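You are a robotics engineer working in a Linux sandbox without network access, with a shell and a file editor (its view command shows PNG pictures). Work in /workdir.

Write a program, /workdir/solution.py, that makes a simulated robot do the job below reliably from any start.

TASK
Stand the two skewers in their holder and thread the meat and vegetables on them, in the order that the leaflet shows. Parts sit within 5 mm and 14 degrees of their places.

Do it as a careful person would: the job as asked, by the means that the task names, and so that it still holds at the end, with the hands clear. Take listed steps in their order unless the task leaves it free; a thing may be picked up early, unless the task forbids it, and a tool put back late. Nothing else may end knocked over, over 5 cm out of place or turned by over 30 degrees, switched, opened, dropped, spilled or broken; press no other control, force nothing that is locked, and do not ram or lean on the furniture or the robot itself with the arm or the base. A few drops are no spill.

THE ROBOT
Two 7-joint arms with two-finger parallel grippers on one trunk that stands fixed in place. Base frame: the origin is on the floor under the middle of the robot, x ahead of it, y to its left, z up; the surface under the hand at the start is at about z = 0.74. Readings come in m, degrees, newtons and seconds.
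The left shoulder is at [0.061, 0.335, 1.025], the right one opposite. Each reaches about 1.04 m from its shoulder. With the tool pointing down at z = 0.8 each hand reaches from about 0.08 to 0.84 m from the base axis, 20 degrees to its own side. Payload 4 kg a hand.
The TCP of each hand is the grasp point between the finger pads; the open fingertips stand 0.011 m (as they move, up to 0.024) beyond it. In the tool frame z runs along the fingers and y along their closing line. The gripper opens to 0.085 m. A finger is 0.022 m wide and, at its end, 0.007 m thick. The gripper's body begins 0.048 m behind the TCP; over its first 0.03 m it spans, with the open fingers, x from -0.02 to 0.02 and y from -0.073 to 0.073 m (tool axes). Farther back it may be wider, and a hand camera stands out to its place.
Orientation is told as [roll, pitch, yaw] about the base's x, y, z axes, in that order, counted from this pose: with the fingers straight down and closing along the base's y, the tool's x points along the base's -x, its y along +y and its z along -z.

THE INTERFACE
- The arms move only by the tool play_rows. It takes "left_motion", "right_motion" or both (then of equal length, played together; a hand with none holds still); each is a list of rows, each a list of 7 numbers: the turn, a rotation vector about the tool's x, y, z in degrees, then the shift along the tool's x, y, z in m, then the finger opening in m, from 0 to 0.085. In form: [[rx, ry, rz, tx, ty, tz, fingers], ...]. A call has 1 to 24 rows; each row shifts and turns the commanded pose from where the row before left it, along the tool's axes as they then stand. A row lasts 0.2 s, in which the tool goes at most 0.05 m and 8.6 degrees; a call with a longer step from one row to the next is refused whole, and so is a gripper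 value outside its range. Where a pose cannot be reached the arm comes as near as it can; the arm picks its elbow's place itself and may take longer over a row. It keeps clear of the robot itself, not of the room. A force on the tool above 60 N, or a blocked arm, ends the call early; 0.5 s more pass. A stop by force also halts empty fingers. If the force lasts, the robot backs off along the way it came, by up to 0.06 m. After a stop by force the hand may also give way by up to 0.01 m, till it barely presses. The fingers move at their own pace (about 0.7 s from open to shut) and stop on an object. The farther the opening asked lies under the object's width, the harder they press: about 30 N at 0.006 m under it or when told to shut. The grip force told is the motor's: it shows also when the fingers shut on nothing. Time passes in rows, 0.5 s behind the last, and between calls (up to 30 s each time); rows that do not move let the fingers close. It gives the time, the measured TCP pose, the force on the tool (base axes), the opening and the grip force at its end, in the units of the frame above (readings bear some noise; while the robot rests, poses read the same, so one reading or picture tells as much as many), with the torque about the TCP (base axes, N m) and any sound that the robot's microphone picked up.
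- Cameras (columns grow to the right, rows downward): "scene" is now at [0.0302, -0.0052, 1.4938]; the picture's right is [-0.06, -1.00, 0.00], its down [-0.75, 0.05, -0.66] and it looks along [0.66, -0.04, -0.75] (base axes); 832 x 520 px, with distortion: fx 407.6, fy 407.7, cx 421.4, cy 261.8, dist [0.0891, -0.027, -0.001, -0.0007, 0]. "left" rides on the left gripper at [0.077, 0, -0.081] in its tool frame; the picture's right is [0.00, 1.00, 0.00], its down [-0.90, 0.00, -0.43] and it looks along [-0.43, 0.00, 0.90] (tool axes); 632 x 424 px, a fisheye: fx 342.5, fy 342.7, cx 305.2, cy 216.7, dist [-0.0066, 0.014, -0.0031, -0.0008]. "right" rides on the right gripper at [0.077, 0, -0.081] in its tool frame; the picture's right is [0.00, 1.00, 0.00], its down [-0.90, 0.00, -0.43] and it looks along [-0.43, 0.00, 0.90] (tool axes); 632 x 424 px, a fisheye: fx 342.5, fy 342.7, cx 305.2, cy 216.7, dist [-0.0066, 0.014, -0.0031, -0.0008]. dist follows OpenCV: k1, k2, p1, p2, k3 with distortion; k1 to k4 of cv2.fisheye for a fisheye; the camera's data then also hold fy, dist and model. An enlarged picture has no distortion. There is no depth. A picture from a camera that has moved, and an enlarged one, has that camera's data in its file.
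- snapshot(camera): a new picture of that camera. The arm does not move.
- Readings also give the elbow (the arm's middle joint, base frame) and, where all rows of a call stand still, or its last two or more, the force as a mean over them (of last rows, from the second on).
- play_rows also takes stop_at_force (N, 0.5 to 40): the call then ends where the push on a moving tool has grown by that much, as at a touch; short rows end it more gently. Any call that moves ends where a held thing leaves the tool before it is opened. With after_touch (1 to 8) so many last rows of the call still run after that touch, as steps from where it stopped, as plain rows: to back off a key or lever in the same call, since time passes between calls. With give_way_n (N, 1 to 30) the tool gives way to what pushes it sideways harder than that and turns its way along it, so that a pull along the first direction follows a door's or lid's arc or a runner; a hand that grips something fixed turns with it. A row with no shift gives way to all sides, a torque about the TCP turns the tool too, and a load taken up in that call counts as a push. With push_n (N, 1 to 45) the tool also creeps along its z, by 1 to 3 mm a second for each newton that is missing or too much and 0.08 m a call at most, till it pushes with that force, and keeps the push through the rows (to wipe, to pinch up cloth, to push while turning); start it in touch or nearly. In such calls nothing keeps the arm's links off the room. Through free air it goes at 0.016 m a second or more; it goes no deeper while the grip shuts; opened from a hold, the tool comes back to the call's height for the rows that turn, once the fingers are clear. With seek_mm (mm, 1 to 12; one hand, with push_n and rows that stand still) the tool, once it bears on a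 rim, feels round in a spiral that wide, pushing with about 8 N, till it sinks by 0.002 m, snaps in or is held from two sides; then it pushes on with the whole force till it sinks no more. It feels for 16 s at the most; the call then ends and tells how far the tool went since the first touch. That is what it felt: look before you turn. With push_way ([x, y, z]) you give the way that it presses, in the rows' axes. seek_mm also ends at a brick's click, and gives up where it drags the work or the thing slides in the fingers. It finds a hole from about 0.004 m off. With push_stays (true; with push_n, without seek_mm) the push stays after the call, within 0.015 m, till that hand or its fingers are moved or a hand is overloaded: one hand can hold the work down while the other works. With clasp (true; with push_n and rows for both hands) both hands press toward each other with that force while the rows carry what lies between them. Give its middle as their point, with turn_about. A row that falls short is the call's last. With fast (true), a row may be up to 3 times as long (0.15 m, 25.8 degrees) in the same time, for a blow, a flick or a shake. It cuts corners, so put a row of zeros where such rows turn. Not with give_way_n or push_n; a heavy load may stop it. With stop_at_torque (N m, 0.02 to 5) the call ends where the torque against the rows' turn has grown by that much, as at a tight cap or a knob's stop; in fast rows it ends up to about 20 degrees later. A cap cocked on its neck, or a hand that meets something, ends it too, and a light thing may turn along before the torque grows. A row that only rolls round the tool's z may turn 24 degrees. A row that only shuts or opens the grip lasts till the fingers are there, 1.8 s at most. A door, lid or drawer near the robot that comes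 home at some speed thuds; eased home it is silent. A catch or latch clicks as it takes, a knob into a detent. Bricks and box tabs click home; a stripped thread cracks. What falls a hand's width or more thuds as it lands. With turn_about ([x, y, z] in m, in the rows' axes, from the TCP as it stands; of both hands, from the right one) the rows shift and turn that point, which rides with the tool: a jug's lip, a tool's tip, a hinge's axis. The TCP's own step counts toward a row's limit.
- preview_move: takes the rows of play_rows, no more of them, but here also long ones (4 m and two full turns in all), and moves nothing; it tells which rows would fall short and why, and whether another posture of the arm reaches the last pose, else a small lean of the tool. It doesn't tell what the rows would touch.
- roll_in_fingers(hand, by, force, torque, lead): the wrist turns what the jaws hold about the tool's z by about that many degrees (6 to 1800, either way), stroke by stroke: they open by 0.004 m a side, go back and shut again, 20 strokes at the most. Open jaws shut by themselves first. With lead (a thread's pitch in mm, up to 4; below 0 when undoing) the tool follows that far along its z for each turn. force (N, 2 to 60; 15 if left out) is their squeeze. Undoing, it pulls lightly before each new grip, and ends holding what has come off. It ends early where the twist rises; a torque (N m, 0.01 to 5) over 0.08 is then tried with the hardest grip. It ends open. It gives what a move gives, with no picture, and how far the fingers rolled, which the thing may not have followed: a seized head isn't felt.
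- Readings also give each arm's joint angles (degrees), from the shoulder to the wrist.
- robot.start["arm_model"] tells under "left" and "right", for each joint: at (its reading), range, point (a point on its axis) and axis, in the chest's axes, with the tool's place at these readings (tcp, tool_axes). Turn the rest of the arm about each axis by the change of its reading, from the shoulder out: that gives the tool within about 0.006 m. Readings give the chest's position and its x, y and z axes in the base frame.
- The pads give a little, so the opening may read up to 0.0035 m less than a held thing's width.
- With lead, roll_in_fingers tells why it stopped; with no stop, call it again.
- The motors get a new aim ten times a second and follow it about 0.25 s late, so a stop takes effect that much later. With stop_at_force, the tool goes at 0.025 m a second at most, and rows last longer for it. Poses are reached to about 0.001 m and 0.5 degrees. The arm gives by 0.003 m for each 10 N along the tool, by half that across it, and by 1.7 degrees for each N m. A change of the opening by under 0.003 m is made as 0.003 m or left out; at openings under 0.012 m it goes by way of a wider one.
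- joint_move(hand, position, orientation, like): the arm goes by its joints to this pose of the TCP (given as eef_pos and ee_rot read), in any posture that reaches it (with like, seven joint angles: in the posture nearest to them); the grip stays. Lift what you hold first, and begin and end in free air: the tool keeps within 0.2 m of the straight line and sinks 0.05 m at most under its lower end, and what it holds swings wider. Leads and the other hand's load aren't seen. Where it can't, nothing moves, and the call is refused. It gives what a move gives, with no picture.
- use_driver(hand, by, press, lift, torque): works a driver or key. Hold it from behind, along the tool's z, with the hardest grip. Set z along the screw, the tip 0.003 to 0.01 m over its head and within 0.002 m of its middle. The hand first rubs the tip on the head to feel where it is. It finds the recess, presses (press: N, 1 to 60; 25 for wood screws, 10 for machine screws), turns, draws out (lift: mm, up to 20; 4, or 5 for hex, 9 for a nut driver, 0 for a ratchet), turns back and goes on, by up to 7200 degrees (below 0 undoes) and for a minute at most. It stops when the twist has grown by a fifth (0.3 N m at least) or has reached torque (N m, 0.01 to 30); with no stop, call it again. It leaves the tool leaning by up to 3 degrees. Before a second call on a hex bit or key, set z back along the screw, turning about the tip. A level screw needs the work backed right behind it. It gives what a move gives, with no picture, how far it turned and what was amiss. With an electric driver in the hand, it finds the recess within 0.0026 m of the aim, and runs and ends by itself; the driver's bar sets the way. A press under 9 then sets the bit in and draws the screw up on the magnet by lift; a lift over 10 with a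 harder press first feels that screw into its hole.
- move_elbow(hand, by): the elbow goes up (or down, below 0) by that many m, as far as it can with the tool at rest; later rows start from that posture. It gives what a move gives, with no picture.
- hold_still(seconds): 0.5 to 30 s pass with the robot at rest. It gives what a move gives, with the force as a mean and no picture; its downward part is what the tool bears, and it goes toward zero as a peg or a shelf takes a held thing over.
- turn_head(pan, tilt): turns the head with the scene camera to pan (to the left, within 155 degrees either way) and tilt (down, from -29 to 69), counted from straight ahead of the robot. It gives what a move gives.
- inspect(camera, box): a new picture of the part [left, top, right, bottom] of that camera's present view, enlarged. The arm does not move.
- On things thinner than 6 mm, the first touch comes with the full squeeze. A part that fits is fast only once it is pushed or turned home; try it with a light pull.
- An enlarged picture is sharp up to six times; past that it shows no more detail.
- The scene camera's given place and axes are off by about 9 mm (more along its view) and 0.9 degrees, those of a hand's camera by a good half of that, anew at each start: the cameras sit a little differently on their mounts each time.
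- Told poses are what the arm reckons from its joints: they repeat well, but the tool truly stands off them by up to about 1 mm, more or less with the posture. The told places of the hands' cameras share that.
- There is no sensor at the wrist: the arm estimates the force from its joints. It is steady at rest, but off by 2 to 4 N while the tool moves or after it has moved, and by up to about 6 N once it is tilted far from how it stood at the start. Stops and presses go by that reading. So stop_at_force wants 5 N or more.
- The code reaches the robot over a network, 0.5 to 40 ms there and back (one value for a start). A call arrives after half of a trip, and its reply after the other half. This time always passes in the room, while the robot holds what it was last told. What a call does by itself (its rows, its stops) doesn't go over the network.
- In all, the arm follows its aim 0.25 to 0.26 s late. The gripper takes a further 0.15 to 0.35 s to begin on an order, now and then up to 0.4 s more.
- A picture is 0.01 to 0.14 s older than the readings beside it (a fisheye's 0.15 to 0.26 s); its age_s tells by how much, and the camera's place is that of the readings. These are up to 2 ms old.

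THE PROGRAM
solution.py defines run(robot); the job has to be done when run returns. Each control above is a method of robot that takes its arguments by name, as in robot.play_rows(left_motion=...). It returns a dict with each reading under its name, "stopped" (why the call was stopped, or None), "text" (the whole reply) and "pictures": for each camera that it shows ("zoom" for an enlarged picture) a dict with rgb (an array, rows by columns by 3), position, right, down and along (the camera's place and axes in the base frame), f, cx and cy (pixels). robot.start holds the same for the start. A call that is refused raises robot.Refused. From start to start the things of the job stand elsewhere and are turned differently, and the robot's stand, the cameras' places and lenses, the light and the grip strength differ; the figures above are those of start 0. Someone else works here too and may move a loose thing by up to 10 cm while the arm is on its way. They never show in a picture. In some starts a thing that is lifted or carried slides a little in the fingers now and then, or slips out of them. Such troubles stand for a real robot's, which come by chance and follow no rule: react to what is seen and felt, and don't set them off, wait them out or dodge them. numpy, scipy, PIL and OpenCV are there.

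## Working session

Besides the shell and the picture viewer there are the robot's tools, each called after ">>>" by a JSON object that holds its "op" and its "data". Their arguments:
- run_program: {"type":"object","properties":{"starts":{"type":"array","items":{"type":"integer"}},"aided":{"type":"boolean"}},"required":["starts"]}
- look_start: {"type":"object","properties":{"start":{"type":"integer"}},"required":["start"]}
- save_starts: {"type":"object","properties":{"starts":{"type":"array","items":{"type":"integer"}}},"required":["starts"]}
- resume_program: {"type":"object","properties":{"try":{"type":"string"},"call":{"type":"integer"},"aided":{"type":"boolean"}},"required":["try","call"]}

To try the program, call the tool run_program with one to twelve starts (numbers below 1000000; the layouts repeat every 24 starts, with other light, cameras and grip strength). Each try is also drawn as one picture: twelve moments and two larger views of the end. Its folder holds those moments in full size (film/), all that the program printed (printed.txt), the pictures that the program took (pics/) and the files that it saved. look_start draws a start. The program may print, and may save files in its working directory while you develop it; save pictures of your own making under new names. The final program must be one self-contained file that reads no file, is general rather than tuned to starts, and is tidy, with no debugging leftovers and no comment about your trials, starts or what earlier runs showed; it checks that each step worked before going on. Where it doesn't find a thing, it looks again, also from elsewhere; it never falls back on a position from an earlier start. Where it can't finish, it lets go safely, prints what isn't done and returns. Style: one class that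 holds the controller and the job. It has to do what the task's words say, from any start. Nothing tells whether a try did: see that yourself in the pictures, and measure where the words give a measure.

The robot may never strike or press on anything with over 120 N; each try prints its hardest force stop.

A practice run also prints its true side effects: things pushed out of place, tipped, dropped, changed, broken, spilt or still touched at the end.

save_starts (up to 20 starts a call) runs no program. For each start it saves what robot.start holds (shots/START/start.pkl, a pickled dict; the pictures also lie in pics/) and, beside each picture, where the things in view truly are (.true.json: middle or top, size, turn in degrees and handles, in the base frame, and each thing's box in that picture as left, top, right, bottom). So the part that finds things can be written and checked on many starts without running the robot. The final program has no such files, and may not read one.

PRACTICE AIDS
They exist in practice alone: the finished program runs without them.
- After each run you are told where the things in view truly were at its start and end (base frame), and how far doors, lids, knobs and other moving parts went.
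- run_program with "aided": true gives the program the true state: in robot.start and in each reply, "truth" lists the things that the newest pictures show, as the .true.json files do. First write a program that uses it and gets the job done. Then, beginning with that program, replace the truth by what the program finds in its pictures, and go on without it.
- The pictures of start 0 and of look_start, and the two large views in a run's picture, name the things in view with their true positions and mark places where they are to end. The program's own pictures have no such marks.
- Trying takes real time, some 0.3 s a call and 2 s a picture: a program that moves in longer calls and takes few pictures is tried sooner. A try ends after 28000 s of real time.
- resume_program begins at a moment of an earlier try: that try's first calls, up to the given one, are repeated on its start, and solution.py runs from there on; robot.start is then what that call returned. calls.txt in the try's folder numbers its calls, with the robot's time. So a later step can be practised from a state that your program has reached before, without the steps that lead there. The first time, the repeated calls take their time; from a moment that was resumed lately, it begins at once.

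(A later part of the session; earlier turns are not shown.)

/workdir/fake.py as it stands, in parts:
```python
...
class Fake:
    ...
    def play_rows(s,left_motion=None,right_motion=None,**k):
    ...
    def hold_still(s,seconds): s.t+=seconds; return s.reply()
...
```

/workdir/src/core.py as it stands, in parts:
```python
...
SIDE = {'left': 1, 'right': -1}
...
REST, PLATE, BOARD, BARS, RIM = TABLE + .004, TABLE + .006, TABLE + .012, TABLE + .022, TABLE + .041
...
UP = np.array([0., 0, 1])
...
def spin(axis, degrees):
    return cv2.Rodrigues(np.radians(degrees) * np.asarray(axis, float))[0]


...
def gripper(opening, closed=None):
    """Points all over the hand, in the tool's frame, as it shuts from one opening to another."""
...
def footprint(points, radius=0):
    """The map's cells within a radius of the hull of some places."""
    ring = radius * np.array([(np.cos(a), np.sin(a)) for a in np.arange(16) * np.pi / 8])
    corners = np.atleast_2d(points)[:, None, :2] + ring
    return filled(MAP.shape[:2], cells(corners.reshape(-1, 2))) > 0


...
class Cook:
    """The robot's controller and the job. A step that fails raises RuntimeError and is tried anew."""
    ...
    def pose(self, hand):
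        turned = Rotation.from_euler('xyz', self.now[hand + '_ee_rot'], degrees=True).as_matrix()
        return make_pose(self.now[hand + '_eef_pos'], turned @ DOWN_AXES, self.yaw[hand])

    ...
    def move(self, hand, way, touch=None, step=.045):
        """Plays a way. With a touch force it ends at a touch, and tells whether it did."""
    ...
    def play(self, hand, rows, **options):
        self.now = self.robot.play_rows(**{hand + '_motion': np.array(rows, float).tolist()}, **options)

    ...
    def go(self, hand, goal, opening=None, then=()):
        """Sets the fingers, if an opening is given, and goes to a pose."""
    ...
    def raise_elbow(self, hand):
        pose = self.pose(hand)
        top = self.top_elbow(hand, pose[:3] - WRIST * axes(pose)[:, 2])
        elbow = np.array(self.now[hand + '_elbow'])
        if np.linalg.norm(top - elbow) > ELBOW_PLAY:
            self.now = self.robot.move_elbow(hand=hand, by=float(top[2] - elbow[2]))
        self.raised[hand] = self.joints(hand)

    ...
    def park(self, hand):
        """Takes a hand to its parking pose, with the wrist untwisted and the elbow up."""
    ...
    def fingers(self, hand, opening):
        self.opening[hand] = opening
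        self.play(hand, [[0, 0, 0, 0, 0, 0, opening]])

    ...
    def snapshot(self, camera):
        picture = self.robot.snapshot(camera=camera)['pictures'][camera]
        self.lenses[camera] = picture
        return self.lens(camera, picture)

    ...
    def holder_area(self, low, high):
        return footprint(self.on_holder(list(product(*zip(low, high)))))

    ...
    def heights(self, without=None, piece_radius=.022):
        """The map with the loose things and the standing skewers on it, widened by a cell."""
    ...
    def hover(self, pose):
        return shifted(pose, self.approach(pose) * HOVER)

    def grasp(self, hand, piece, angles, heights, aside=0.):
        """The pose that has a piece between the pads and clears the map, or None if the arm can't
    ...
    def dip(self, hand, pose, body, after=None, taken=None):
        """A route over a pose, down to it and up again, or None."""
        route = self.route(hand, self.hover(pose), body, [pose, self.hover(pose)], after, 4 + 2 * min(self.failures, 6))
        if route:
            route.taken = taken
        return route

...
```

```bash
cd /workdir && ls -d runs/019* ; tail -32 runs/019*/solution.py | cut -c1-200; cat runs/019*/printed.txt | cut -c1-900; grep -n "94[0-9]\.[0-9] s" runs/021_start72/calls.txt; for r in runs/018_start*; do grep -A9 "> take {kind=tomato" $r/out.txt | grep "fingers\|!!" | awk '{printf "%s ", ($1=="!!"?"!!":$3 $4":"$5)}' | sed 's/0\.0\([0-9]\)/\1/g'; echo $r; done
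```

```text
runs/019_start11
runs/019_start13
runs/019_start14
runs/019_start15
runs/019_start16
runs/019_start17
runs/019_start18
runs/019_start21
runs/019_start3
runs/019_start4
runs/019_start6
runs/019_start8
strength 23.3 u 8 ['30.8/18.0', '30.8/17.4', '30.8/17.5', '30.8/17.3', '30.8/17.2', '30.8/17.6'] [{'name': 'small tomato', 'centre': [0.67, -0.491, 0.766], 'size': [0.035, 0.035, 0.029], 'yaw': -170.0, 'tilt': 0, 'foot_top_z': [0.752, 0.781]}]
strength 21.8 u 9 ['31.1/16.8', '31.1/16.0', '31.1/16.2', '31.1/16.2', '31.1/16.1', '31.1/15.8'] [{'name': 'small tomato', 'centre': [0.753, -0.397, 0.766], 'size': [0.035, 0.035, 0.029], 'yaw': -52.0, 'tilt': 0, 'foot_top_z': [0.752, 0.781]}]
strength 35.2 u 10 ['29.1/19.1', '29.1/19.0', '29.1/19.1', '29.1/19.4', '29.1/19.4', '29.1/19.4'] [{'name': 'small tomato', 'centre': [0.712, -0.505, 0.766], 'size': [0.035, 0.035, 0.029], 'yaw': 122.0, 'tilt': 0, 'foot_top_z': [0.752, 0.781]}]
strength 21.8 u 12 ['28.8/18.8', '29.2/16.3', '29.2/15.6', '29.2/15.6', '29.2/16.0', '29.2/15.8'] [{'name': 'small tomato', 'centre': [0.599, -0.426, 0.766], 'size': [0.035, 0.035, 0.029], 'yaw': 21.0, 'tilt': 0, 'foot_top_z': [0.752, 0.781]}]
strength 24.5 u 34 ['15.3/45.0', '15.3/44.7', '15.3/44.7', '15.3/44.8', '15.3/45.2', '15.3/44.6'] [{'name': 'small tomato', 'centre': [0.674, -0.516, 0.766], 'size': [0.035, 0.035, 0.029], 'yaw': -109.0, 'tilt': 1, 'foot_top_z': [0.752, 0.781]}]
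strength 20.2 u 2 ['33.6/2.5', '33.6/2.8', '33.6/2.3', '33.6/2.9', '33.6/2.8', '33.6/2.3'] [{'name': 'small tomato', 'centre': [0.59, -0.585, 0.766], 'size': [0.035, 0.035, 0.029], 'yaw': 136.0, 'tilt': 0, 'foot_top_z': [0.752, 0.781]}]
Traceback (most recent call last):
  File "solution.py", line 1613, in run
    c.move('right', [shifted(pose, UP * .12), shifted(pose, UP * .04)]); c.move('right', [pose], touch=9)
    ~~~~~~^^^^^^^^^^^^^^^^^^^^^^^^^^^^^^^^^^^^^^^^^^^^^^^^^^^^^^^^^^^^^
  File "solution.py", line 475, in move
    raise RuntimeError('the %s arm fell short: %s' % (hand, stopped or 'out of reach'))
RuntimeError: the right arm fell short: out of reach
strength 23.4 u 5 ['32.4/9.6', '32.4/9.9', '32.4/9.8', '32.4/9.8', '32.4/9.7', '32.4/9.9'] [{'name': 'small tomato', 'centre': [0.681, -0.337, 0.766], 'size': [0.035, 0.035, 0.029], 'yaw': 111.0, 'tilt': 0, 'foot_top_z': [0.752, 0.781]}]
strength 24.6 u 4 ['30.1/0.1', '30.1/0.1', '30.1/0.1', '30.1/0.0', '30.1/0.1', '30.1/0.0'] [{'name': 'small tomato', 'centre': [0.641, -0.361, 0.766], 'size': [0.035, 0.035, 0.029], 'yaw': -149.0, 'tilt': 0, 'foot_top_z': [0.752, 0.781]}]
strength 22.8 u 5 ['32.4/9.4', '32.4/9.1', '32.4/9.6', '32.4/9.2', '32.4/8.9', '32.4/9.3'] [{'name': 'small tomato', 'centre': [0.733, -0.407, 0.766], 'size': [0.035, 0.035, 0.029], 'yaw': -123.0, 'tilt': 0, 'foot_top_z': [0.752, 0.781]}]
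Traceback (most recent call last):
  File "solution.py", line 1613, in run
    c.move('right', [shifted(pose, UP * .12), shifted(pose, UP * .04)]); c.move('right', [pose], touch=9)
    ~~~~~~^^^^^^^^^^^^^^^^^^^^^^^^^^^^^^^^^^^^^^^^^^^^^^^^^^^^^^^^^^^^^
  File "solution.py", line 475, in move
    raise RuntimeError('the %s arm fell short: %s' % (hand, stopped or 'out of reach'))
RuntimeError: the right arm fell short: out of reach
strength 22.4 u 7 ['32.0/12.0', '32.0/11.8', '32.0/12.0', '32.0/12.3', '32.0/11.6', '32.0/12.4'] [{'name': 'small tomato', 'centre': [0.753, -0.463, 0.766], 'size': [0.035, 0.035, 0.029], 'yaw': -77.0, 'tilt': 0, 'foot_top_z': [0.752, 0.781]}]
611:611 940.9 s play_rows
612:612 941.0 s inspect
613:613 943.8 s play_rows
614:614 946.4 s play_rows
615:615 947.3 s play_rows
616:616 948.0 s play_rows
617:617 948.0 s inspect
618:618 949.4 s play_rows
(430)428:0.1 (310)332:4.2 (310)332:4.3 (430)432:0.1 runs/018_start1
(430)432:0.0 (310)332:5.9 (310)332:5.6 runs/018_start11
(439)441:0.0 !! (319)318:0.0 (319)325:1.1 (439)444:0.1 (299)311:5.2 (430)43:0.0 (310)325:10.9 !! (310)329:0.0 (430)427:0.1 (302)308:1.7 runs/018_start12
(430)432:0.0 (310)331:3.1 (310)331:3.8 (430)436:0.2 (301)331:4.9 (301)331:4.2 (430)428:0.0 (310)331:4.1 (310)331:4.8 (430)436:0.1 runs/018_start13
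(430)429:0.0 (310)328:5.5 (310)328:4.8 (430)429:0.1 (305)333:4.6 (305)333:5.1 (430)429:0.0 runs/018_start14
(430)428:0.2 (310)331:3.9 (310)331:4.5 (430)436:0.1 (305)331:4.9 (305)331:4.4 (430)432:0.1 (310)335:3.8 runs/018_start15
runs/018_start16
(430)436:0.0 (310)324:11.4 !! (430)428:0.0 (310)332:4.8 (310)332:4.6 (430)432:0.0 (304)332:6.1 runs/018_start19
(430)428:0.0 (310)332:4.9 runs/018_start20
(448)433:0.1 (328)331:13.9 !! (328)417:1.4 (430)429:0.0 runs/018_start22
(430)432:0.0 (310)333:3.3 (310)336:3.7 (430)429:0.0 (303)327:5.8 (303)327:6.2 (430)435:0.1 runs/018_start23
(448)448:0.0 (439)44:0.1 !! (319)36:0.9 (319)32:0.0 (439)44:0.0 !! (439)444:0.0 (319)324:0.1 (319)324:0.0 (439)444:0.0 !! (297)304:0.3 (439)44:0.1 (319)32:0.1 (319)32:0.1 (439)44:0.1 (298)304:1.3 (298)308:1.5 (448)452:0.1 (328)332:0.1 (328)332:0.1 (448)452:0.2 (307)312:0.0 (307)312:0.0 (451)452:0.1 (451)452:0.0 (448)452:0.1 (448)452:0.0 (328)332:0.0 (328)332:0.1 (448)452:0.0 (307)312:0.0 (307)312:0.0 (448)452:0.1 (448)452:0.1 (328)332:0.1 (439)444:0.1 (319)324:0.0 (319)324:0.0 (439)444:0.0 (297)304:0.1 (297)304:0.1 (448)448:0.0 (328)328:0.0 (328)328:0.1 (448)448:0.2 (307)308:0.0 (307)308:0.0 runs/018_start7tail: option used in invalid context -- 3
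```

```bash
cd /workdir && cat > solution.py <<'E'
def run(robot):
    t = [robot.start['t']]
    def f(*w):
        r = robot.play_rows(right_motion=[[0, 0, 0, 0, 0, 0, x / 1000] for x in w])
        s = '%.1f/%.1f/%.1fs%s' % (r['right_grip_width'] * 1e3, r['right_grip_force'], r['t'] - t[0], '!' if r['stopped'] else ''); t[0] = r['t']
        return s, r
    for i in range(40):
        s, r = f(29.5); print(s, end=' ')
        if r['right_grip_force'] < 1: print(r['text'][-300:]); break
        f(43)
E
```

```text
(no output)
```

>>> {"op": "resume_program", "data": {"try": "021_start72", "call": 613}}

```text
start 72: the program ran to its end; ended at 946 s after 1 calls; force stops 0; side effects: sk tomato0 broken; sk tomato0 is still touched; picture: runs/022_start72/film.png
truly, at the start (base frame, m): beech-handled skewer middle [0.556, -0.103, 0.759], turned 180.0 degrees; beech-handled skewer middle [0.604, -0.103, 0.759], turned -180.0 degrees; lamb cube middle [0.664, -0.113, 0.757], turned 77.0 degrees; onion chunk middle [0.549, -0.261, 0.749], turned -118.0 degrees; lamb cube middle [0.745, 0.027, 0.756], turned -131.0 degrees; pepper chunk middle [0.637, -0.422, 0.762], turned 78.0 degrees; lamb cube middle [0.75, -0.147, 0.76], turned -10.0 degrees; chicken cube middle [0.648, 0.351, 0.754], turned -158.0 degrees; pepper chunk middle [0.759, -0.373, 0.762], turned 10.0 degrees; chicken cube middle [0.694, 0.128, 0.765], turned -167.0 degrees; small tomato middle [0.662, -0.215, 0.755], turned -83.0 degrees; chicken cube middle [0.635, 0.271, 0.765], turned 111.0 degrees; white prep board middle [0.685, 0.19, 0.746], turned -90.0 degrees; blue prep board middle [0.658, -0.422, 0.746], turned -102.0 degrees
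truly, at the end (base frame, m): beech-handled skewer middle [0.72, -0.16, 0.853], turned -91.0 degrees; beech-handled skewer middle [0.72, -0.04, 0.853], turned -90.0 degrees; lamb cube middle [0.72, -0.041, 0.868], turned 89.0 degrees; onion chunk middle [0.72, -0.041, 0.845], turned -91.0 degrees; lamb cube middle [0.749, 0.18, 0.766], turned 107.0 degrees; pepper chunk middle [0.72, -0.161, 0.845], turned 90.0 degrees; lamb cube middle [0.72, -0.041, 0.822], turned 90.0 degrees; chicken cube middle [0.648, 0.351, 0.754], turned -158.0 degrees; pepper chunk middle [0.72, -0.041, 0.892], turned 90.0 degrees; chicken cube middle [0.72, -0.16, 0.821], turned -91.0 degrees; small tomato middle [0.592, -0.319, 0.766], turned -110.0 degrees; chicken cube middle [0.72, -0.16, 0.868], turned 89.0 degrees; blue prep board middle [0.658, -0.422, 0.746], turned -102.0 degrees; white prep board middle [0.685, 0.19, 0.746], turned -90.0 degrees
29.2/0.0/2.5s! 7]
right joints allow a turn about the tool's z of: [330.0, -120.0]
chest position: [0.0, -0.0, 1.0248]
chest axes: [[1.0, 0.0, 0.0], [0.0, 1.0, 0.0], [0.0, 0.0, 1.0]]
head pan, tilt: [-8.2, 48.0]
stopped in row 1 (right hand): the held thing left the tool; the commanded pose is now the measured one
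```

```bash
cd /workdir && cat > solution.py <<'E'
import time
def run(robot):
    def s(r): return '%.2f:%.1f/%.1f%s' % (r['t'] - t0, r['right_grip_width'] * 1e3, r['right_grip_force'], '!' if r['stopped'] else '')
    t0 = robot.start['t']
    r = robot.play_rows(right_motion=[[0, 0, 0, 0, 0, 0.0001, .0295]]); print(s(r))
    p = robot.preview_move(right_motion=[[0, 0, 0, 0, 0, 0.0001, .0295]]); print(list(p))
    for i in range(25):
        time.sleep(.03)
        r = robot.preview_move(right_motion=[[0, 0, 0, 0, 0, 0.0001, .0295]]) if 'right_grip_width' in p else robot.snapshot(camera='scene')
        if 'right_grip_width' not in r: print(list(r), r['text']); r = robot.hold_still(seconds=.5); print(s(r)); r = robot.hold_still(seconds=.5); print(s(r)); break
        print(s(r), end=' ')
E
```

```text
(no output)
```

>>> {"op": "resume_program", "data": {"try": "021_start72", "call": 613}}

```text
start 72: the program ran to its end; ended at 948 s after 5 calls; force stops 0; side effects: sk tomato0 broken; sk tomato0 is still touched; picture: runs/023_start72/film.png
truly, at the start (base frame, m): beech-handled skewer middle [0.556, -0.103, 0.759], turned 180.0 degrees; beech-handled skewer middle [0.604, -0.103, 0.759], turned -180.0 degrees; lamb cube middle [0.664, -0.113, 0.757], turned 77.0 degrees; onion chunk middle [0.549, -0.261, 0.749], turned -118.0 degrees; lamb cube middle [0.745, 0.027, 0.756], turned -131.0 degrees; pepper chunk middle [0.637, -0.422, 0.762], turned 78.0 degrees; lamb cube middle [0.75, -0.147, 0.76], turned -10.0 degrees; chicken cube middle [0.648, 0.351, 0.754], turned -158.0 degrees; pepper chunk middle [0.759, -0.373, 0.762], turned 10.0 degrees; chicken cube middle [0.694, 0.128, 0.765], turned -167.0 degrees; small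 tomato middle [0.662, -0.215, 0.755], turned -83.0 degrees; chicken cube middle [0.635, 0.271, 0.765], turned 111.0 degrees; white prep board middle [0.685, 0.19, 0.746], turned -90.0 degrees; blue prep board middle [0.658, -0.422, 0.746], turned -102.0 degrees
truly, at the end (base frame, m): beech-handled skewer middle [0.72, -0.16, 0.853], turned -91.0 degrees; beech-handled skewer middle [0.72, -0.04, 0.853], turned -90.0 degrees; lamb cube middle [0.72, -0.041, 0.868], turned 89.0 degrees; onion chunk middle [0.72, -0.041, 0.845], turned -91.0 degrees; lamb cube middle [0.749, 0.18, 0.766], turned 107.0 degrees; pepper chunk middle [0.72, -0.161, 0.845], turned 90.0 degrees; lamb cube middle [0.72, -0.041, 0.822], turned 90.0 degrees; chicken cube middle [0.648, 0.351, 0.754], turned -158.0 degrees; pepper chunk middle [0.72, -0.041, 0.892], turned 90.0 degrees; chicken cube middle [0.72, -0.16, 0.821], turned -91.0 degrees; small tomato middle [0.592, -0.319, 0.766], turned -110.0 degrees; chicken cube middle [0.72, -0.16, 0.868], turned 89.0 degrees; blue prep board middle [0.658, -0.422, 0.746], turned -102.0 degrees; white prep board middle [0.685, 0.19, 0.746], turned -90.0 degrees
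2.50:29.2/0.3!
['stopped', 'text', 'every row is in reach', 'pictures']
['stopped', 'text', 'taken', 'pictures'] taken
3.70:29.6/0.7
4.70:29.6/0.1
```

```bash
cd /workdir && cat > solution.py <<'E'
def run(robot):
    def s(r): return '%.2f:%.1f/%.1f%s' % (r['t'] - t0, r['right_grip_width'] * 1e3, r['right_grip_force'], '!' if r['stopped'] else '')
    t0 = robot.start['t']
    for i in range(8):
        r = robot.play_rows(right_motion=[[0, 0, 0, .0012 * (-1) ** i, 0, 0, .0295]]); print(s(r), end=' ')
E
```

```text
(no output)
```

>>> {"op": "resume_program", "data": {"try": "021_start72", "call": 613}}

```text
start 72: the program ran to its end; ended at 951 s after 8 calls; force stops 0; side effects: sk tomato0 is still touched; picture: runs/024_start72/film.png
truly, at the start (base frame, m): beech-handled skewer middle [0.556, -0.103, 0.759], turned 180.0 degrees; beech-handled skewer middle [0.604, -0.103, 0.759], turned -180.0 degrees; lamb cube middle [0.664, -0.113, 0.757], turned 77.0 degrees; onion chunk middle [0.549, -0.261, 0.749], turned -118.0 degrees; lamb cube middle [0.745, 0.027, 0.756], turned -131.0 degrees; pepper chunk middle [0.637, -0.422, 0.762], turned 78.0 degrees; lamb cube middle [0.75, -0.147, 0.76], turned -10.0 degrees; chicken cube middle [0.648, 0.351, 0.754], turned -158.0 degrees; pepper chunk middle [0.759, -0.373, 0.762], turned 10.0 degrees; chicken cube middle [0.694, 0.128, 0.765], turned -167.0 degrees; small tomato middle [0.662, -0.215, 0.755], turned -83.0 degrees; chicken cube middle [0.635, 0.271, 0.765], turned 111.0 degrees; white prep board middle [0.685, 0.19, 0.746], turned -90.0 degrees; blue prep board middle [0.658, -0.422, 0.746], turned -102.0 degrees
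truly, at the end (base frame, m): beech-handled skewer middle [0.72, -0.16, 0.853], turned -91.0 degrees; beech-handled skewer middle [0.72, -0.04, 0.853], turned -90.0 degrees; lamb cube middle [0.72, -0.041, 0.868], turned 89.0 degrees; onion chunk middle [0.72, -0.041, 0.845], turned -91.0 degrees; lamb cube middle [0.749, 0.18, 0.766], turned 107.0 degrees; pepper chunk middle [0.72, -0.161, 0.845], turned 90.0 degrees; lamb cube middle [0.72, -0.041, 0.822], turned 90.0 degrees; chicken cube middle [0.648, 0.351, 0.754], turned -158.0 degrees; pepper chunk middle [0.72, -0.041, 0.892], turned 90.0 degrees; chicken cube middle [0.72, -0.16, 0.821], turned -91.0 degrees; small tomato middle [0.592, -0.319, 0.767], turned -110.0 degrees; chicken cube middle [0.72, -0.16, 0.868], turned 89.0 degrees; blue prep board middle [0.658, -0.422, 0.746], turned -102.0 degrees; white prep board middle [0.685, 0.19, 0.746], turned -90.0 degrees
1.20:31.9/13.9 2.40:31.9/8.5 3.20:31.9/7.8 3.90:31.9/8.3 4.60:31.9/8.5 5.30:31.9/8.5 6.00:31.9/7.9 6.70:31.9/8.2
```

```bash
cd /workdir && cat > solution.py <<'E'
import numpy as np
def run(robot):
    t = [robot.start['t']]; rg = np.random.default_rng(1); y = 0
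    def f(w, dy=0):
        r = robot.play_rows(right_motion=[[0, 0, 0, 0, dy, 0, w / 1000]])
        s = '%.1f/%.0f/%.1f%s' % (r['right_grip_width'] * 1e3, r['right_grip_force'], r['t'] - t[0], '!' if r['stopped'] else ''); t[0] = r['t']
        return s, r
    for seq in ((27,), (25.5,), (28.3,), (37, 29.5), (29.5,), (31,)):
        print('\n', seq, end=' ')
        for i in range(14):
            for w in seq: s, r = f(w)
            print(s, end=' ')
            if r['right_grip_force'] < 1 or r['stopped']: return
            f(43); n = rg.uniform(-.0015, .0015); f(43, n - y); y = n
E
```

```text
(no output)
```

>>> {"op": "resume_program", "data": {"try": "021_start72", "call": 613}}

```text
start 72: the program ran to its end; ended at 1049 s after 91 calls; force stops 0; side effects: sk tomato0 broken; sk tomato0 is still touched; picture: runs/025_start72/film.png
truly, at the start (base frame, m): beech-handled skewer middle [0.556, -0.103, 0.759], turned 180.0 degrees; beech-handled skewer middle [0.604, -0.103, 0.759], turned -180.0 degrees; lamb cube middle [0.664, -0.113, 0.757], turned 77.0 degrees; onion chunk middle [0.549, -0.261, 0.749], turned -118.0 degrees; lamb cube middle [0.745, 0.027, 0.756], turned -131.0 degrees; pepper chunk middle [0.637, -0.422, 0.762], turned 78.0 degrees; lamb cube middle [0.75, -0.147, 0.76], turned -10.0 degrees; chicken cube middle [0.648, 0.351, 0.754], turned -158.0 degrees; pepper chunk middle [0.759, -0.373, 0.762], turned 10.0 degrees; chicken cube middle [0.694, 0.128, 0.765], turned -167.0 degrees; small tomato middle [0.662, -0.215, 0.755], turned -83.0 degrees; chicken cube middle [0.635, 0.271, 0.765], turned 111.0 degrees; white prep board middle [0.685, 0.19, 0.746], turned -90.0 degrees; blue prep board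 middle [0.658, -0.422, 0.746], turned -102.0 degrees
truly, at the end (base frame, m): beech-handled skewer middle [0.72, -0.16, 0.853], turned -91.0 degrees; beech-handled skewer middle [0.72, -0.04, 0.853], turned -90.0 degrees; lamb cube middle [0.72, -0.041, 0.868], turned 89.0 degrees; onion chunk middle [0.72, -0.041, 0.845], turned -91.0 degrees; lamb cube middle [0.749, 0.18, 0.766], turned 107.0 degrees; pepper chunk middle [0.72, -0.161, 0.845], turned 90.0 degrees; lamb cube middle [0.72, -0.041, 0.822], turned 90.0 degrees; chicken cube middle [0.648, 0.351, 0.754], turned -158.0 degrees; pepper chunk middle [0.72, -0.041, 0.892], turned 90.0 degrees; chicken cube middle [0.72, -0.16, 0.821], turned -91.0 degrees; small tomato middle [0.595, -0.312, 0.766], turned -114.0 degrees; chicken cube middle [0.72, -0.16, 0.868], turned 89.0 degrees; blue prep board middle [0.658, -0.422, 0.746], turned -102.0 degrees; white prep board middle [0.685, 0.19, 0.746], turned -90.0 degrees

 (27,) 30.4/14/1.8 29.6/12/2.2 29.6/10/2.0 29.6/10/1.9 30.0/9/1.1 30.0/8/1.1 30.0/9/1.1 30.0/9/1.2 30.0/9/1.3 29.6/11/1.8 29.6/9/1.8 30.0/10/1.3 30.0/8/1.1 29.6/11/1.8 
 (25.5,) 29.2/16/1.9 29.2/16/1.7 29.2/16/1.7 28.3/10/1.8 28.3/11/1.7 28.3/11/1.8 28.3/11/1.9 28.3/11/1.9 28.3/12/2.0 28.3/12/1.6 28.3/14/1.6 28.3/12/1.6 28.3/14/1.7 28.3/12/1.7 
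 (28.3,) 28.8/6/1.1 28.3/20/1.1 28.8/0/1.1
```

```bash
cd /workdir && sed -i 's/for seq in ((27,), (25.5,), (28.3,), (37, 29.5), (29.5,), (31,)):/for seq in ((27,), (25.5,)):/' solution.py
```

```text
(no output)
```

>>> {"op": "resume_program", "data": {"try": "021_start72", "call": 613}}

```text
start 72: the program ran to its end; ended at 1039 s after 84 calls; force stops 0; side effects: sk tomato0 broken; picture: runs/026_start72/film.png
truly, at the start (base frame, m): beech-handled skewer middle [0.556, -0.103, 0.759], turned 180.0 degrees; beech-handled skewer middle [0.604, -0.103, 0.759], turned -180.0 degrees; lamb cube middle [0.664, -0.113, 0.757], turned 77.0 degrees; onion chunk middle [0.549, -0.261, 0.749], turned -118.0 degrees; lamb cube middle [0.745, 0.027, 0.756], turned -131.0 degrees; pepper chunk middle [0.637, -0.422, 0.762], turned 78.0 degrees; lamb cube middle [0.75, -0.147, 0.76], turned -10.0 degrees; chicken cube middle [0.648, 0.351, 0.754], turned -158.0 degrees; pepper chunk middle [0.759, -0.373, 0.762], turned 10.0 degrees; chicken cube middle [0.694, 0.128, 0.765], turned -167.0 degrees; small tomato middle [0.662, -0.215, 0.755], turned -83.0 degrees; chicken cube middle [0.635, 0.271, 0.765], turned 111.0 degrees; white prep board middle [0.685, 0.19, 0.746], turned -90.0 degrees; blue prep board middle [0.658, -0.422, 0.746], turned -102.0 degrees
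truly, at the end (base frame, m): beech-handled skewer middle [0.72, -0.16, 0.853], turned -91.0 degrees; beech-handled skewer middle [0.72, -0.04, 0.853], turned -90.0 degrees; lamb cube middle [0.72, -0.041, 0.868], turned 89.0 degrees; onion chunk middle [0.72, -0.041, 0.845], turned -91.0 degrees; lamb cube middle [0.749, 0.18, 0.766], turned 107.0 degrees; pepper chunk middle [0.72, -0.161, 0.845], turned 90.0 degrees; lamb cube middle [0.72, -0.041, 0.822], turned 90.0 degrees; chicken cube middle [0.648, 0.351, 0.754], turned -158.0 degrees; pepper chunk middle [0.72, -0.041, 0.892], turned 90.0 degrees; chicken cube middle [0.72, -0.16, 0.821], turned -91.0 degrees; small tomato middle [0.595, -0.312, 0.766], turned -113.0 degrees; chicken cube middle [0.72, -0.16, 0.868], turned 89.0 degrees; blue prep board middle [0.658, -0.422, 0.746], turned -102.0 degrees; white prep board middle [0.685, 0.19, 0.746], turned -90.0 degrees

 (27,) 30.4/14/1.8 29.6/12/2.0 29.6/11/1.3 29.6/10/1.4 29.6/9/2.0 30.0/9/1.2 30.0/9/1.3 30.0/9/1.1 30.0/8/1.3 30.0/9/1.1 30.0/8/1.3 30.0/9/1.3 30.0/8/1.2 29.6/10/1.8 
 (25.5,) 29.2/16/1.8 29.2/16/1.8 29.2/16/1.9 28.8/17/1.3 28.8/14/1.9 28.8/15/1.3 28.8/15/1.1 28.3/11/1.9 28.3/15/1.7 28.3/12/2.0 28.3/14/1.9 28.3/12/1.8 28.3/12/1.8 28.3/12/1.8
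```

```bash
cd /workdir && sed -i 's/for seq in ((27,), (25.5,)):/for seq in ((27,),):/; s/range(14)/range(1)/' solution.py
```

```text
(no output)
```

>>> {"op": "resume_program", "data": {"try": "021_start72", "call": 613}}

```text
start 72: the program ran to its end; ended at 948 s after 3 calls; force stops 0; side effects: none; picture: runs/027_start72/film.png
truly, at the start (base frame, m): beech-handled skewer middle [0.556, -0.103, 0.759], turned 180.0 degrees; beech-handled skewer middle [0.604, -0.103, 0.759], turned -180.0 degrees; lamb cube middle [0.664, -0.113, 0.757], turned 77.0 degrees; onion chunk middle [0.549, -0.261, 0.749], turned -118.0 degrees; lamb cube middle [0.745, 0.027, 0.756], turned -131.0 degrees; pepper chunk middle [0.637, -0.422, 0.762], turned 78.0 degrees; lamb cube middle [0.75, -0.147, 0.76], turned -10.0 degrees; chicken cube middle [0.648, 0.351, 0.754], turned -158.0 degrees; pepper chunk middle [0.759, -0.373, 0.762], turned 10.0 degrees; chicken cube middle [0.694, 0.128, 0.765], turned -167.0 degrees; small tomato middle [0.662, -0.215, 0.755], turned -83.0 degrees; chicken cube middle [0.635, 0.271, 0.765], turned 111.0 degrees; white prep board middle [0.685, 0.19, 0.746], turned -90.0 degrees; blue prep board middle [0.658, -0.422, 0.746], turned -102.0 degrees
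truly, at the end (base frame, m): beech-handled skewer middle [0.72, -0.16, 0.853], turned -91.0 degrees; beech-handled skewer middle [0.72, -0.04, 0.853], turned -90.0 degrees; lamb cube middle [0.72, -0.041, 0.868], turned 89.0 degrees; onion chunk middle [0.72, -0.041, 0.845], turned -91.0 degrees; lamb cube middle [0.749, 0.18, 0.766], turned 107.0 degrees; pepper chunk middle [0.72, -0.161, 0.845], turned 90.0 degrees; lamb cube middle [0.72, -0.041, 0.822], turned 90.0 degrees; chicken cube middle [0.648, 0.351, 0.754], turned -158.0 degrees; pepper chunk middle [0.72, -0.041, 0.892], turned 90.0 degrees; chicken cube middle [0.72, -0.16, 0.821], turned -91.0 degrees; small tomato middle [0.592, -0.319, 0.766], turned -110.0 degrees; chicken cube middle [0.72, -0.16, 0.868], turned 89.0 degrees; blue prep board middle [0.658, -0.422, 0.746], turned -102.0 degrees; white prep board middle [0.685, 0.19, 0.746], turned -90.0 degrees

 (27,) 30.4/14/1.8
```

```bash
cd /workdir && for f in runs/0{18,20,21}_start*/out.txt; do echo "$(echo $f | cut -d/ -f2) $(grep 'fingers . (0)' $f | awk '{printf "%s:%s/%s ",$2,$4*1000,$5}') | lamb $(grep -A12 '> take {kind=lamb' $f | grep 'fingers . (0.02' | awk '{printf "%s/%s ",$4*1000,$5}' | cut -d' ' -f1,3,5,7) | $(grep -c '!!.*row 1 .*left the tool' $f)"; done; sed -i 's/range(1)/range(14)/' solution.py
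```

```text
018_start1 l:0/18.4 l:0/19.1 r:0/18.7 r:0/17.7 r:6/21.6 r:6/21.9  | lamb 29.2/4.1 29.2/3.1 28.8/6.1 28.8/5.7 | 0
018_start11 l:0/23.0 l:0/23.6 r:0/21.7 r:0/21.5 r:6/27.6 r:6/27.5  | lamb 28.8/6.0 28.8/6.5 29.2/5.9 28.8/10.7 | 0
018_start12 l:0/23.4 l:0/22.9 r:0/16.3 r:0/16.5 r:5.9/27.6 r:5.9/28.0  | lamb 28.3/11.1 28.3/8.9 28.7/4.5 28.7/6.7 | 3
018_start13 l:0/24.3 l:0/24.3 r:0/23.8 r:0/23.9 r:5.9/28.7 r:5.9/28.5  | lamb 28.4/5.0 28.4/3.0 28.4/5.1 28.4/4.0 | 1
018_start14 l:0/26.5 l:0/26.4 r:0/26.4 r:0/26.7 r:6.1/42.4 r:6.1/42.4  | lamb 28.8/7.9 29.1/7.0 28.8/5.7 28.8/6.1 | 0
018_start15 l:0/19.4 l:0/19.4 r:0/21.7 r:0/22.1 r:6.1/25.3 r:6.1/25.4  | lamb 28.8/5.2 28.8/6.3 29.2/4.9  | 0
018_start16 l:0/36.3 l:0/35.9 r:0/32.4 r:0/32.1 r:6/43.5 r:6/43.7  | lamb 28.8/7.1 28.8/8.0  | 0
018_start19 l:0/24.4 l:0/24.5 r:0/24.8 r:0/25.0 r:6/29.5 r:6/29.6  | lamb 28.8/6.7 28.8/6.5 28.8/6.7 28.8/5.7 | 1
018_start20 l:0/25.4 l:0/25.7 r:0/17.7 r:0/17.7 r:6.1/30.6 r:6.1/30.7  | lamb 29.2/5.8 28.3/4.0 28.3/5.7 28.8/7.6 | 0
018_start22 l:0/23.6 l:0/23.6 r:0/34.8 r:0/34.6 r:5.9/42.5 r:0/32.7 r:5.9/42.5 r:5.9/42.2 r:0/34.3 r:5.9/42.5  | lamb 28.9/5.0 28.9/6.7 28.9/8.1 28.9/5.4 | 2
018_start23 l:0/19.9 l:0/19.9 r:0/19.8 r:0/20.5 r:6/23.8 r:6/23.8  | lamb 28.8/3.5 28.5/7.5 28.8/4.3 29.1/4.0 | 0
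018_start7 l:0/30.9 l:0/30.4 r:0/30.4 r:0/30.4 r:6/36.4 r:6/36.8  | lamb 28.8/7.4 28.8/6.3 29.1/5.7 28.8/5.6 | 9
020_start25 r:6.1/25.9 r:6.1/25.5  | lamb 28.5/9.8 28.2/8.4 28.8/9.8 33.3/9.7 | 0
020_start26 r:6/24.9 r:6/24.4  | lamb 28.8/8.7 28.8/9.2 28.4/9.0 32.8/11.0 | 0
020_start28 r:6/29.6 r:6/29.4  | lamb 32.8/11.4 32.8/12.0 28.7/8.9 32.8/11.4 | 0
020_start29 r:5.9/25.3 r:5.9/25.1  | lamb 32.8/10.1 28.8/10.3 28.3/9.6 28.3/10.0 | 0
020_start30 r:5.9/42.3 r:5.9/42.2  | lamb 28.5/11.9 32.8/12.7 28.5/11.3 28.5/11.5 | 0
020_start31 r:6/28.7 r:6/28.6  | lamb 32.9/13.6 32.9/13.9 32.9/14.0 28.1/10.3 | 0
020_start36 r:6/23.2 r:6/22.5  | lamb 33.3/8.9 29.6/0.1 28.9/7.9 28.9/6.5 | 0
020_start40 r:6.1/32.5 r:6.1/32.4  | lamb 28.5/12.1 28.5/11.7 28.5/12.7  | 0
020_start41 r:5.9/29.5 r:5.9/29.9  | lamb 28.4/10.9 28.4/12.2 34/29.6 28.4/10.7 | 0
020_start43 r:6/24.9 r:6/24.8  | lamb 33.1/9.7 28.8/9.0 28.3/9.4 28.8/9.6 | 0
020_start46 r:6/22.1 r:6/21.9  | lamb 33.2/8.9 34.3/10.9 33.2/8.4 28.4/8.6 | 0
020_start47 r:6/34.8 r:6/34.6  | lamb 32.8/13.6 33.2/11.2 28.4/9.5 28.4/9.7 | 0
021_start27 r:6/31.9 r:6/31.8  | lamb 33.1/9.3 28.9/7.9 32.8/10.8 28.9/9.0 | 0
021_start32 r:6.1/23.9 r:6.1/22.6  | lamb 33.1/8.2 28.8/6.6 28.8/6.6 33.1/8.0 | 0
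021_start33 r:5.9/33.5 r:0/28.2 r:5.9/33.1  | lamb 32.8/12.6  | 0
021_start34 r:6.1/24.7 r:6.1/25.0  | lamb 33.3/8.8 28.8/7.5 28.8/7.8 28.8/7.9 | 0
021_start35 r:6/39.9 r:6/40.5  | lamb 32.8/11.9 28.8/9.3 28.4/9.6 28.4/9.8 | 0
021_start37 r:6/32.4 r:6/32.8  | lamb 32.8/11.9 28.4/8.2 28.4/8.9 28.4/9.2 | 0
021_start38 r:5.9/30.7 r:5.9/30.5  | lamb 28.9/11.4 32.7/11.3 28.9/8.6 28.4/8.3 | 0
021_start42 r:5.9/33.7 r:5.9/33.3  | lamb 32.9/13.0 28.3/12.7 32.9/13.5 28.3/12.4 | 0
021_start44 r:5.9/26.4 r:5.9/26.3  | lamb 32.8/9.7 28.8/10.1 28.4/10.1 28.8/10.1 | 0
021_start52 r:6/31.6 r:6/31.3  | lamb 32.7/11.9 32.7/12.9 28.5/12.7 28.5/11.4 | 0
021_start65 r:5.9/37.9 r:5.9/37.4  | lamb 26.7/14.2 28.4/11.8 28.4/10.6 24/0.0 | 0
021_start72 r:6.1/41.1 r:6.1/41.2  | lamb 32.8/15.3 28.3/12.2 28.3/11.6 28.3/13.4 | 1
```

>>> {"op": "resume_program", "data": {"try": "021_start72", "call": 613}}

```text
start 72: the program ran to its end; ended at 991 s after 42 calls; force stops 0; side effects: sk tomato0 broken; picture: runs/028_start72/film.png
truly, at the start (base frame, m): beech-handled skewer middle [0.556, -0.103, 0.759], turned 180.0 degrees; beech-handled skewer middle [0.604, -0.103, 0.759], turned -180.0 degrees; lamb cube middle [0.664, -0.113, 0.757], turned 77.0 degrees; onion chunk middle [0.549, -0.261, 0.749], turned -118.0 degrees; lamb cube middle [0.745, 0.027, 0.756], turned -131.0 degrees; pepper chunk middle [0.637, -0.422, 0.762], turned 78.0 degrees; lamb cube middle [0.75, -0.147, 0.76], turned -10.0 degrees; chicken cube middle [0.648, 0.351, 0.754], turned -158.0 degrees; pepper chunk middle [0.759, -0.373, 0.762], turned 10.0 degrees; chicken cube middle [0.694, 0.128, 0.765], turned -167.0 degrees; small tomato middle [0.662, -0.215, 0.755], turned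 -83.0 degrees; chicken cube middle [0.635, 0.271, 0.765], turned 111.0 degrees; white prep board middle [0.685, 0.19, 0.746], turned -90.0 degrees; blue prep board middle [0.658, -0.422, 0.746], turned -102.0 degrees
truly, at the end (base frame, m): beech-handled skewer middle [0.72, -0.16, 0.853], turned -91.0 degrees; beech-handled skewer middle [0.72, -0.04, 0.853], turned -90.0 degrees; lamb cube middle [0.72, -0.041, 0.868], turned 89.0 degrees; onion chunk middle [0.72, -0.041, 0.845], turned -91.0 degrees; lamb cube middle [0.749, 0.18, 0.766], turned 107.0 degrees; pepper chunk middle [0.72, -0.161, 0.845], turned 90.0 degrees; lamb cube middle [0.72, -0.041, 0.822], turned 90.0 degrees; chicken cube middle [0.648, 0.351, 0.754], turned -158.0 degrees; pepper chunk middle [0.72, -0.041, 0.892], turned 90.0 degrees; chicken cube middle [0.72, -0.16, 0.821], turned -91.0 degrees; small tomato middle [0.593, -0.316, 0.766], turned -112.0 degrees; chicken cube middle [0.72, -0.16, 0.868], turned 89.0 degrees; blue prep board middle [0.658, -0.422, 0.746], turned -102.0 degrees; white prep board middle [0.685, 0.19, 0.746], turned -90.0 degrees

 (27,) 30.4/14/1.8 29.6/12/2.1 29.6/9/2.0 29.6/11/1.3 29.6/12/1.3 29.6/11/1.4 30.0/9/1.1 30.0/9/1.1 30.0/8/1.1 29.6/11/1.6 29.6/10/1.8 30.0/9/1.3 29.6/11/1.8 29.6/10/1.9
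```

```bash
cd /workdir && sed -i 's/for seq in ((27,),):/for seq in ((36, 29.5),):/' solution.py
```

```text
(no output)
```

>>> {"op": "resume_program", "data": {"try": "021_start72", "call": 613}}

```text
start 72: the program ran to its end; ended at 947 s after 2 calls; force stops 0; side effects: sk tomato0 broken; sk tomato0 is still touched; picture: runs/029_start72/film.png
truly, at the start (base frame, m): beech-handled skewer middle [0.556, -0.103, 0.759], turned 180.0 degrees; beech-handled skewer middle [0.604, -0.103, 0.759], turned -180.0 degrees; lamb cube middle [0.664, -0.113, 0.757], turned 77.0 degrees; onion chunk middle [0.549, -0.261, 0.749], turned -118.0 degrees; lamb cube middle [0.745, 0.027, 0.756], turned -131.0 degrees; pepper chunk middle [0.637, -0.422, 0.762], turned 78.0 degrees; lamb cube middle [0.75, -0.147, 0.76], turned -10.0 degrees; chicken cube middle [0.648, 0.351, 0.754], turned -158.0 degrees; pepper chunk middle [0.759, -0.373, 0.762], turned 10.0 degrees; chicken cube middle [0.694, 0.128, 0.765], turned -167.0 degrees; small tomato middle [0.662, -0.215, 0.755], turned -83.0 degrees; chicken cube middle [0.635, 0.271, 0.765], turned 111.0 degrees; white prep board middle [0.685, 0.19, 0.746], turned -90.0 degrees; blue prep board middle [0.658, -0.422, 0.746], turned -102.0 degrees
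truly, at the end (base frame, m): beech-handled skewer middle [0.72, -0.16, 0.853], turned -91.0 degrees; beech-handled skewer middle [0.72, -0.04, 0.853], turned -90.0 degrees; lamb cube middle [0.72, -0.041, 0.868], turned 89.0 degrees; onion chunk middle [0.72, -0.041, 0.845], turned -91.0 degrees; lamb cube middle [0.749, 0.18, 0.766], turned 107.0 degrees; pepper chunk middle [0.72, -0.161, 0.845], turned 90.0 degrees; lamb cube middle [0.72, -0.041, 0.822], turned 90.0 degrees; chicken cube middle [0.648, 0.351, 0.754], turned -158.0 degrees; pepper chunk middle [0.72, -0.041, 0.892], turned 90.0 degrees; chicken cube middle [0.72, -0.16, 0.821], turned -91.0 degrees; small tomato middle [0.592, -0.319, 0.766], turned -110.0 degrees; chicken cube middle [0.72, -0.16, 0.868], turned 89.0 degrees; blue prep board middle [0.658, -0.422, 0.746], turned -102.0 degrees; white prep board middle [0.685, 0.19, 0.746], turned -90.0 degrees

 (36, 29.5) 30.0/1/2.3!
```

```bash
cd /workdir && cat > solution.py <<'E'
import numpy as np
def run(robot):
    t = [robot.start['t']]; rg = np.random.default_rng(1); y = 0
    def f(w, d=(0, 0, 0)):
        r = robot.play_rows(right_motion=[[0, 0, 0, *d, w / 1000]])
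        s = '%.1f/%.0f/%.1f%s' % (r['right_grip_width'] * 1e3, r['right_grip_force'], r['t'] - t[0], '!' if r['stopped'] else ''); t[0] = r['t']
        return s, r
    f(43, (.0026, 0, -.0015))
    for i in range(14):
        s, r = f(29.5)
        print(s, end=' ')
        if r['right_grip_force'] < 2 or r['stopped']: return
        f(43); n = rg.uniform(-.0015, .0015); f(43, (0, n - y, 0)); y = n
E
```

```text
(no output)
```

>>> {"op": "resume_program", "data": {"try": "021_start72", "call": 613}}

```text
start 72: the program ran to its end; ended at 947 s after 2 calls; force stops 0; side effects: sk tomato0 broken; sk tomato0 is still touched; picture: runs/030_start72/film.png
truly, at the start (base frame, m): beech-handled skewer middle [0.556, -0.103, 0.759], turned 180.0 degrees; beech-handled skewer middle [0.604, -0.103, 0.759], turned -180.0 degrees; lamb cube middle [0.664, -0.113, 0.757], turned 77.0 degrees; onion chunk middle [0.549, -0.261, 0.749], turned -118.0 degrees; lamb cube middle [0.745, 0.027, 0.756], turned -131.0 degrees; pepper chunk middle [0.637, -0.422, 0.762], turned 78.0 degrees; lamb cube middle [0.75, -0.147, 0.76], turned -10.0 degrees; chicken cube middle [0.648, 0.351, 0.754], turned -158.0 degrees; pepper chunk middle [0.759, -0.373, 0.762], turned 10.0 degrees; chicken cube middle [0.694, 0.128, 0.765], turned -167.0 degrees; small tomato middle [0.662, -0.215, 0.755], turned -83.0 degrees; chicken cube middle [0.635, 0.271, 0.765], turned 111.0 degrees; white prep board middle [0.685, 0.19, 0.746], turned -90.0 degrees; blue prep board middle [0.658, -0.422, 0.746], turned -102.0 degrees
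truly, at the end (base frame, m): beech-handled skewer middle [0.72, -0.16, 0.853], turned -91.0 degrees; beech-handled skewer middle [0.72, -0.04, 0.853], turned -90.0 degrees; lamb cube middle [0.72, -0.041, 0.868], turned 89.0 degrees; onion chunk middle [0.72, -0.041, 0.845], turned -91.0 degrees; lamb cube middle [0.749, 0.18, 0.766], turned 107.0 degrees; pepper chunk middle [0.72, -0.161, 0.845], turned 90.0 degrees; lamb cube middle [0.72, -0.041, 0.822], turned 90.0 degrees; chicken cube middle [0.648, 0.351, 0.754], turned -158.0 degrees; pepper chunk middle [0.72, -0.041, 0.892], turned 90.0 degrees; chicken cube middle [0.72, -0.16, 0.821], turned -91.0 degrees; small tomato middle [0.592, -0.319, 0.767], turned -110.0 degrees; chicken cube middle [0.72, -0.16, 0.868], turned 89.0 degrees; blue prep board middle [0.658, -0.422, 0.746], turned -102.0 degrees; white prep board middle [0.685, 0.19, 0.746], turned -90.0 degrees
29.2/0/2.7!
```

```bash
cd /workdir && sed -i '/f(43, (.0026, 0, -.0015))/d; s/f(29.5)/f(28.2)/' solution.py
```

```text
(no output)
```

>>> {"op": "resume_program", "data": {"try": "021_start72", "call": 613}}

```text
start 72: the program ran to its end; ended at 994 s after 42 calls; force stops 0; side effects: none; picture: runs/031_start72/film.png
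truly, at the start (base frame, m): beech-handled skewer middle [0.556, -0.103, 0.759], turned 180.0 degrees; beech-handled skewer middle [0.604, -0.103, 0.759], turned -180.0 degrees; lamb cube middle [0.664, -0.113, 0.757], turned 77.0 degrees; onion chunk middle [0.549, -0.261, 0.749], turned -118.0 degrees; lamb cube middle [0.745, 0.027, 0.756], turned -131.0 degrees; pepper chunk middle [0.637, -0.422, 0.762], turned 78.0 degrees; lamb cube middle [0.75, -0.147, 0.76], turned -10.0 degrees; chicken cube middle [0.648, 0.351, 0.754], turned -158.0 degrees; pepper chunk middle [0.759, -0.373, 0.762], turned 10.0 degrees; chicken cube middle [0.694, 0.128, 0.765], turned -167.0 degrees; small tomato middle [0.662, -0.215, 0.755], turned -83.0 degrees; chicken cube middle [0.635, 0.271, 0.765], turned 111.0 degrees; white prep board middle [0.685, 0.19, 0.746], turned -90.0 degrees; blue prep board middle [0.658, -0.422, 0.746], turned -102.0 degrees
truly, at the end (base frame, m): beech-handled skewer middle [0.72, -0.16, 0.853], turned -91.0 degrees; beech-handled skewer middle [0.72, -0.04, 0.853], turned -90.0 degrees; lamb cube middle [0.72, -0.041, 0.868], turned 89.0 degrees; onion chunk middle [0.72, -0.041, 0.845], turned -91.0 degrees; lamb cube middle [0.749, 0.18, 0.766], turned 107.0 degrees; pepper chunk middle [0.72, -0.161, 0.845], turned 90.0 degrees; lamb cube middle [0.72, -0.041, 0.822], turned 90.0 degrees; chicken cube middle [0.648, 0.351, 0.754], turned -158.0 degrees; pepper chunk middle [0.72, -0.041, 0.892], turned 90.0 degrees; chicken cube middle [0.72, -0.16, 0.821], turned -91.0 degrees; small tomato middle [0.593, -0.315, 0.766], turned -110.0 degrees; chicken cube middle [0.72, -0.16, 0.868], turned 89.0 degrees; blue prep board middle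 [0.658, -0.422, 0.746], turned -102.0 degrees; white prep board middle [0.685, 0.19, 0.746], turned -90.0 degrees
30.9/13/1.8 31.3/12/1.8 31.3/12/1.6 31.3/12/1.7 31.3/12/1.8 31.3/12/1.8 31.5/12/1.6 31.3/11/1.7 31.3/12/1.9 31.3/12/1.6 31.3/11/1.8 31.3/12/1.9 31.3/11/1.7 30.9/14/1.6
```

```bash
cd /workdir && cat src/core.py > solution.py && cat >> solution.py <<'E'
def run(robot):
    c = Cook(robot); rg = np.random.default_rng(1)
    for h in SIDE: c.raise_elbow(h)
    for h in SIDE: c.park(h)
    T = robot.snapshot(camera='scene')['truth']; t = [x for x in T if 'tomato' in x['name']][0]
    c.holder = np.array([.72, [x for x in T if 'beech' in x['name']][0]['centre'][1] + .003, 0]); c.ground[c.holder_area((-.04, -.11), (.04, .11))] = RIM
    c.ground[footprint(t['centre'], .02)] = t['centre'][2] - .0145
    c.pieces = [SimpleNamespace(kind='lamb', centre=np.array(x['centre'])) for x in T if 'cube' in x['name'] or 'chunk' in x['name']]
    p = SimpleNamespace(kind='tomato', centre=np.array(t['centre']), axes=spin(UP, t['yaw'])); H = c.heights()
    G = [c.grasp('right', p, (t['yaw'] + a, 0, tilt), H) for tilt in (60, 30, 15) for a in (0, 180, 90, 270)]
    g = next(g for g in G if g and g.hold > .003 and c.dip('right', g.pose, gripper(.043)))
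    c.go('right', c.hover(g.pose), .043, [g.pose]); c.move('right', [g.pose], touch=9); print(g.pose[3:].round(), t['tilt'], end=' '); y = 0
    for i in range(8):
        c.fingers('right', .0282); n = c.now; print('%.1f/%.0f%s' % (n['right_grip_width'] * 1e3, n['right_grip_force'], '!' if n['stopped'] else ''), end=' ')
        c.fingers('right', .0282); n = c.now
        if n['stopped'] or n['right_grip_force'] < 5: print('LOST', end=' ')
        c.fingers('right', .043); m = rg.uniform(-.0015, .0015); c.play('right', [[0, 0, 0, 0, m - y, 0, .043]]); y = m
    c.move('right', [c.hover(g.pose)]); c.fingers('right', 0); print('shut', c.now['right_grip_force'])
E
```

```text
(no output)
```

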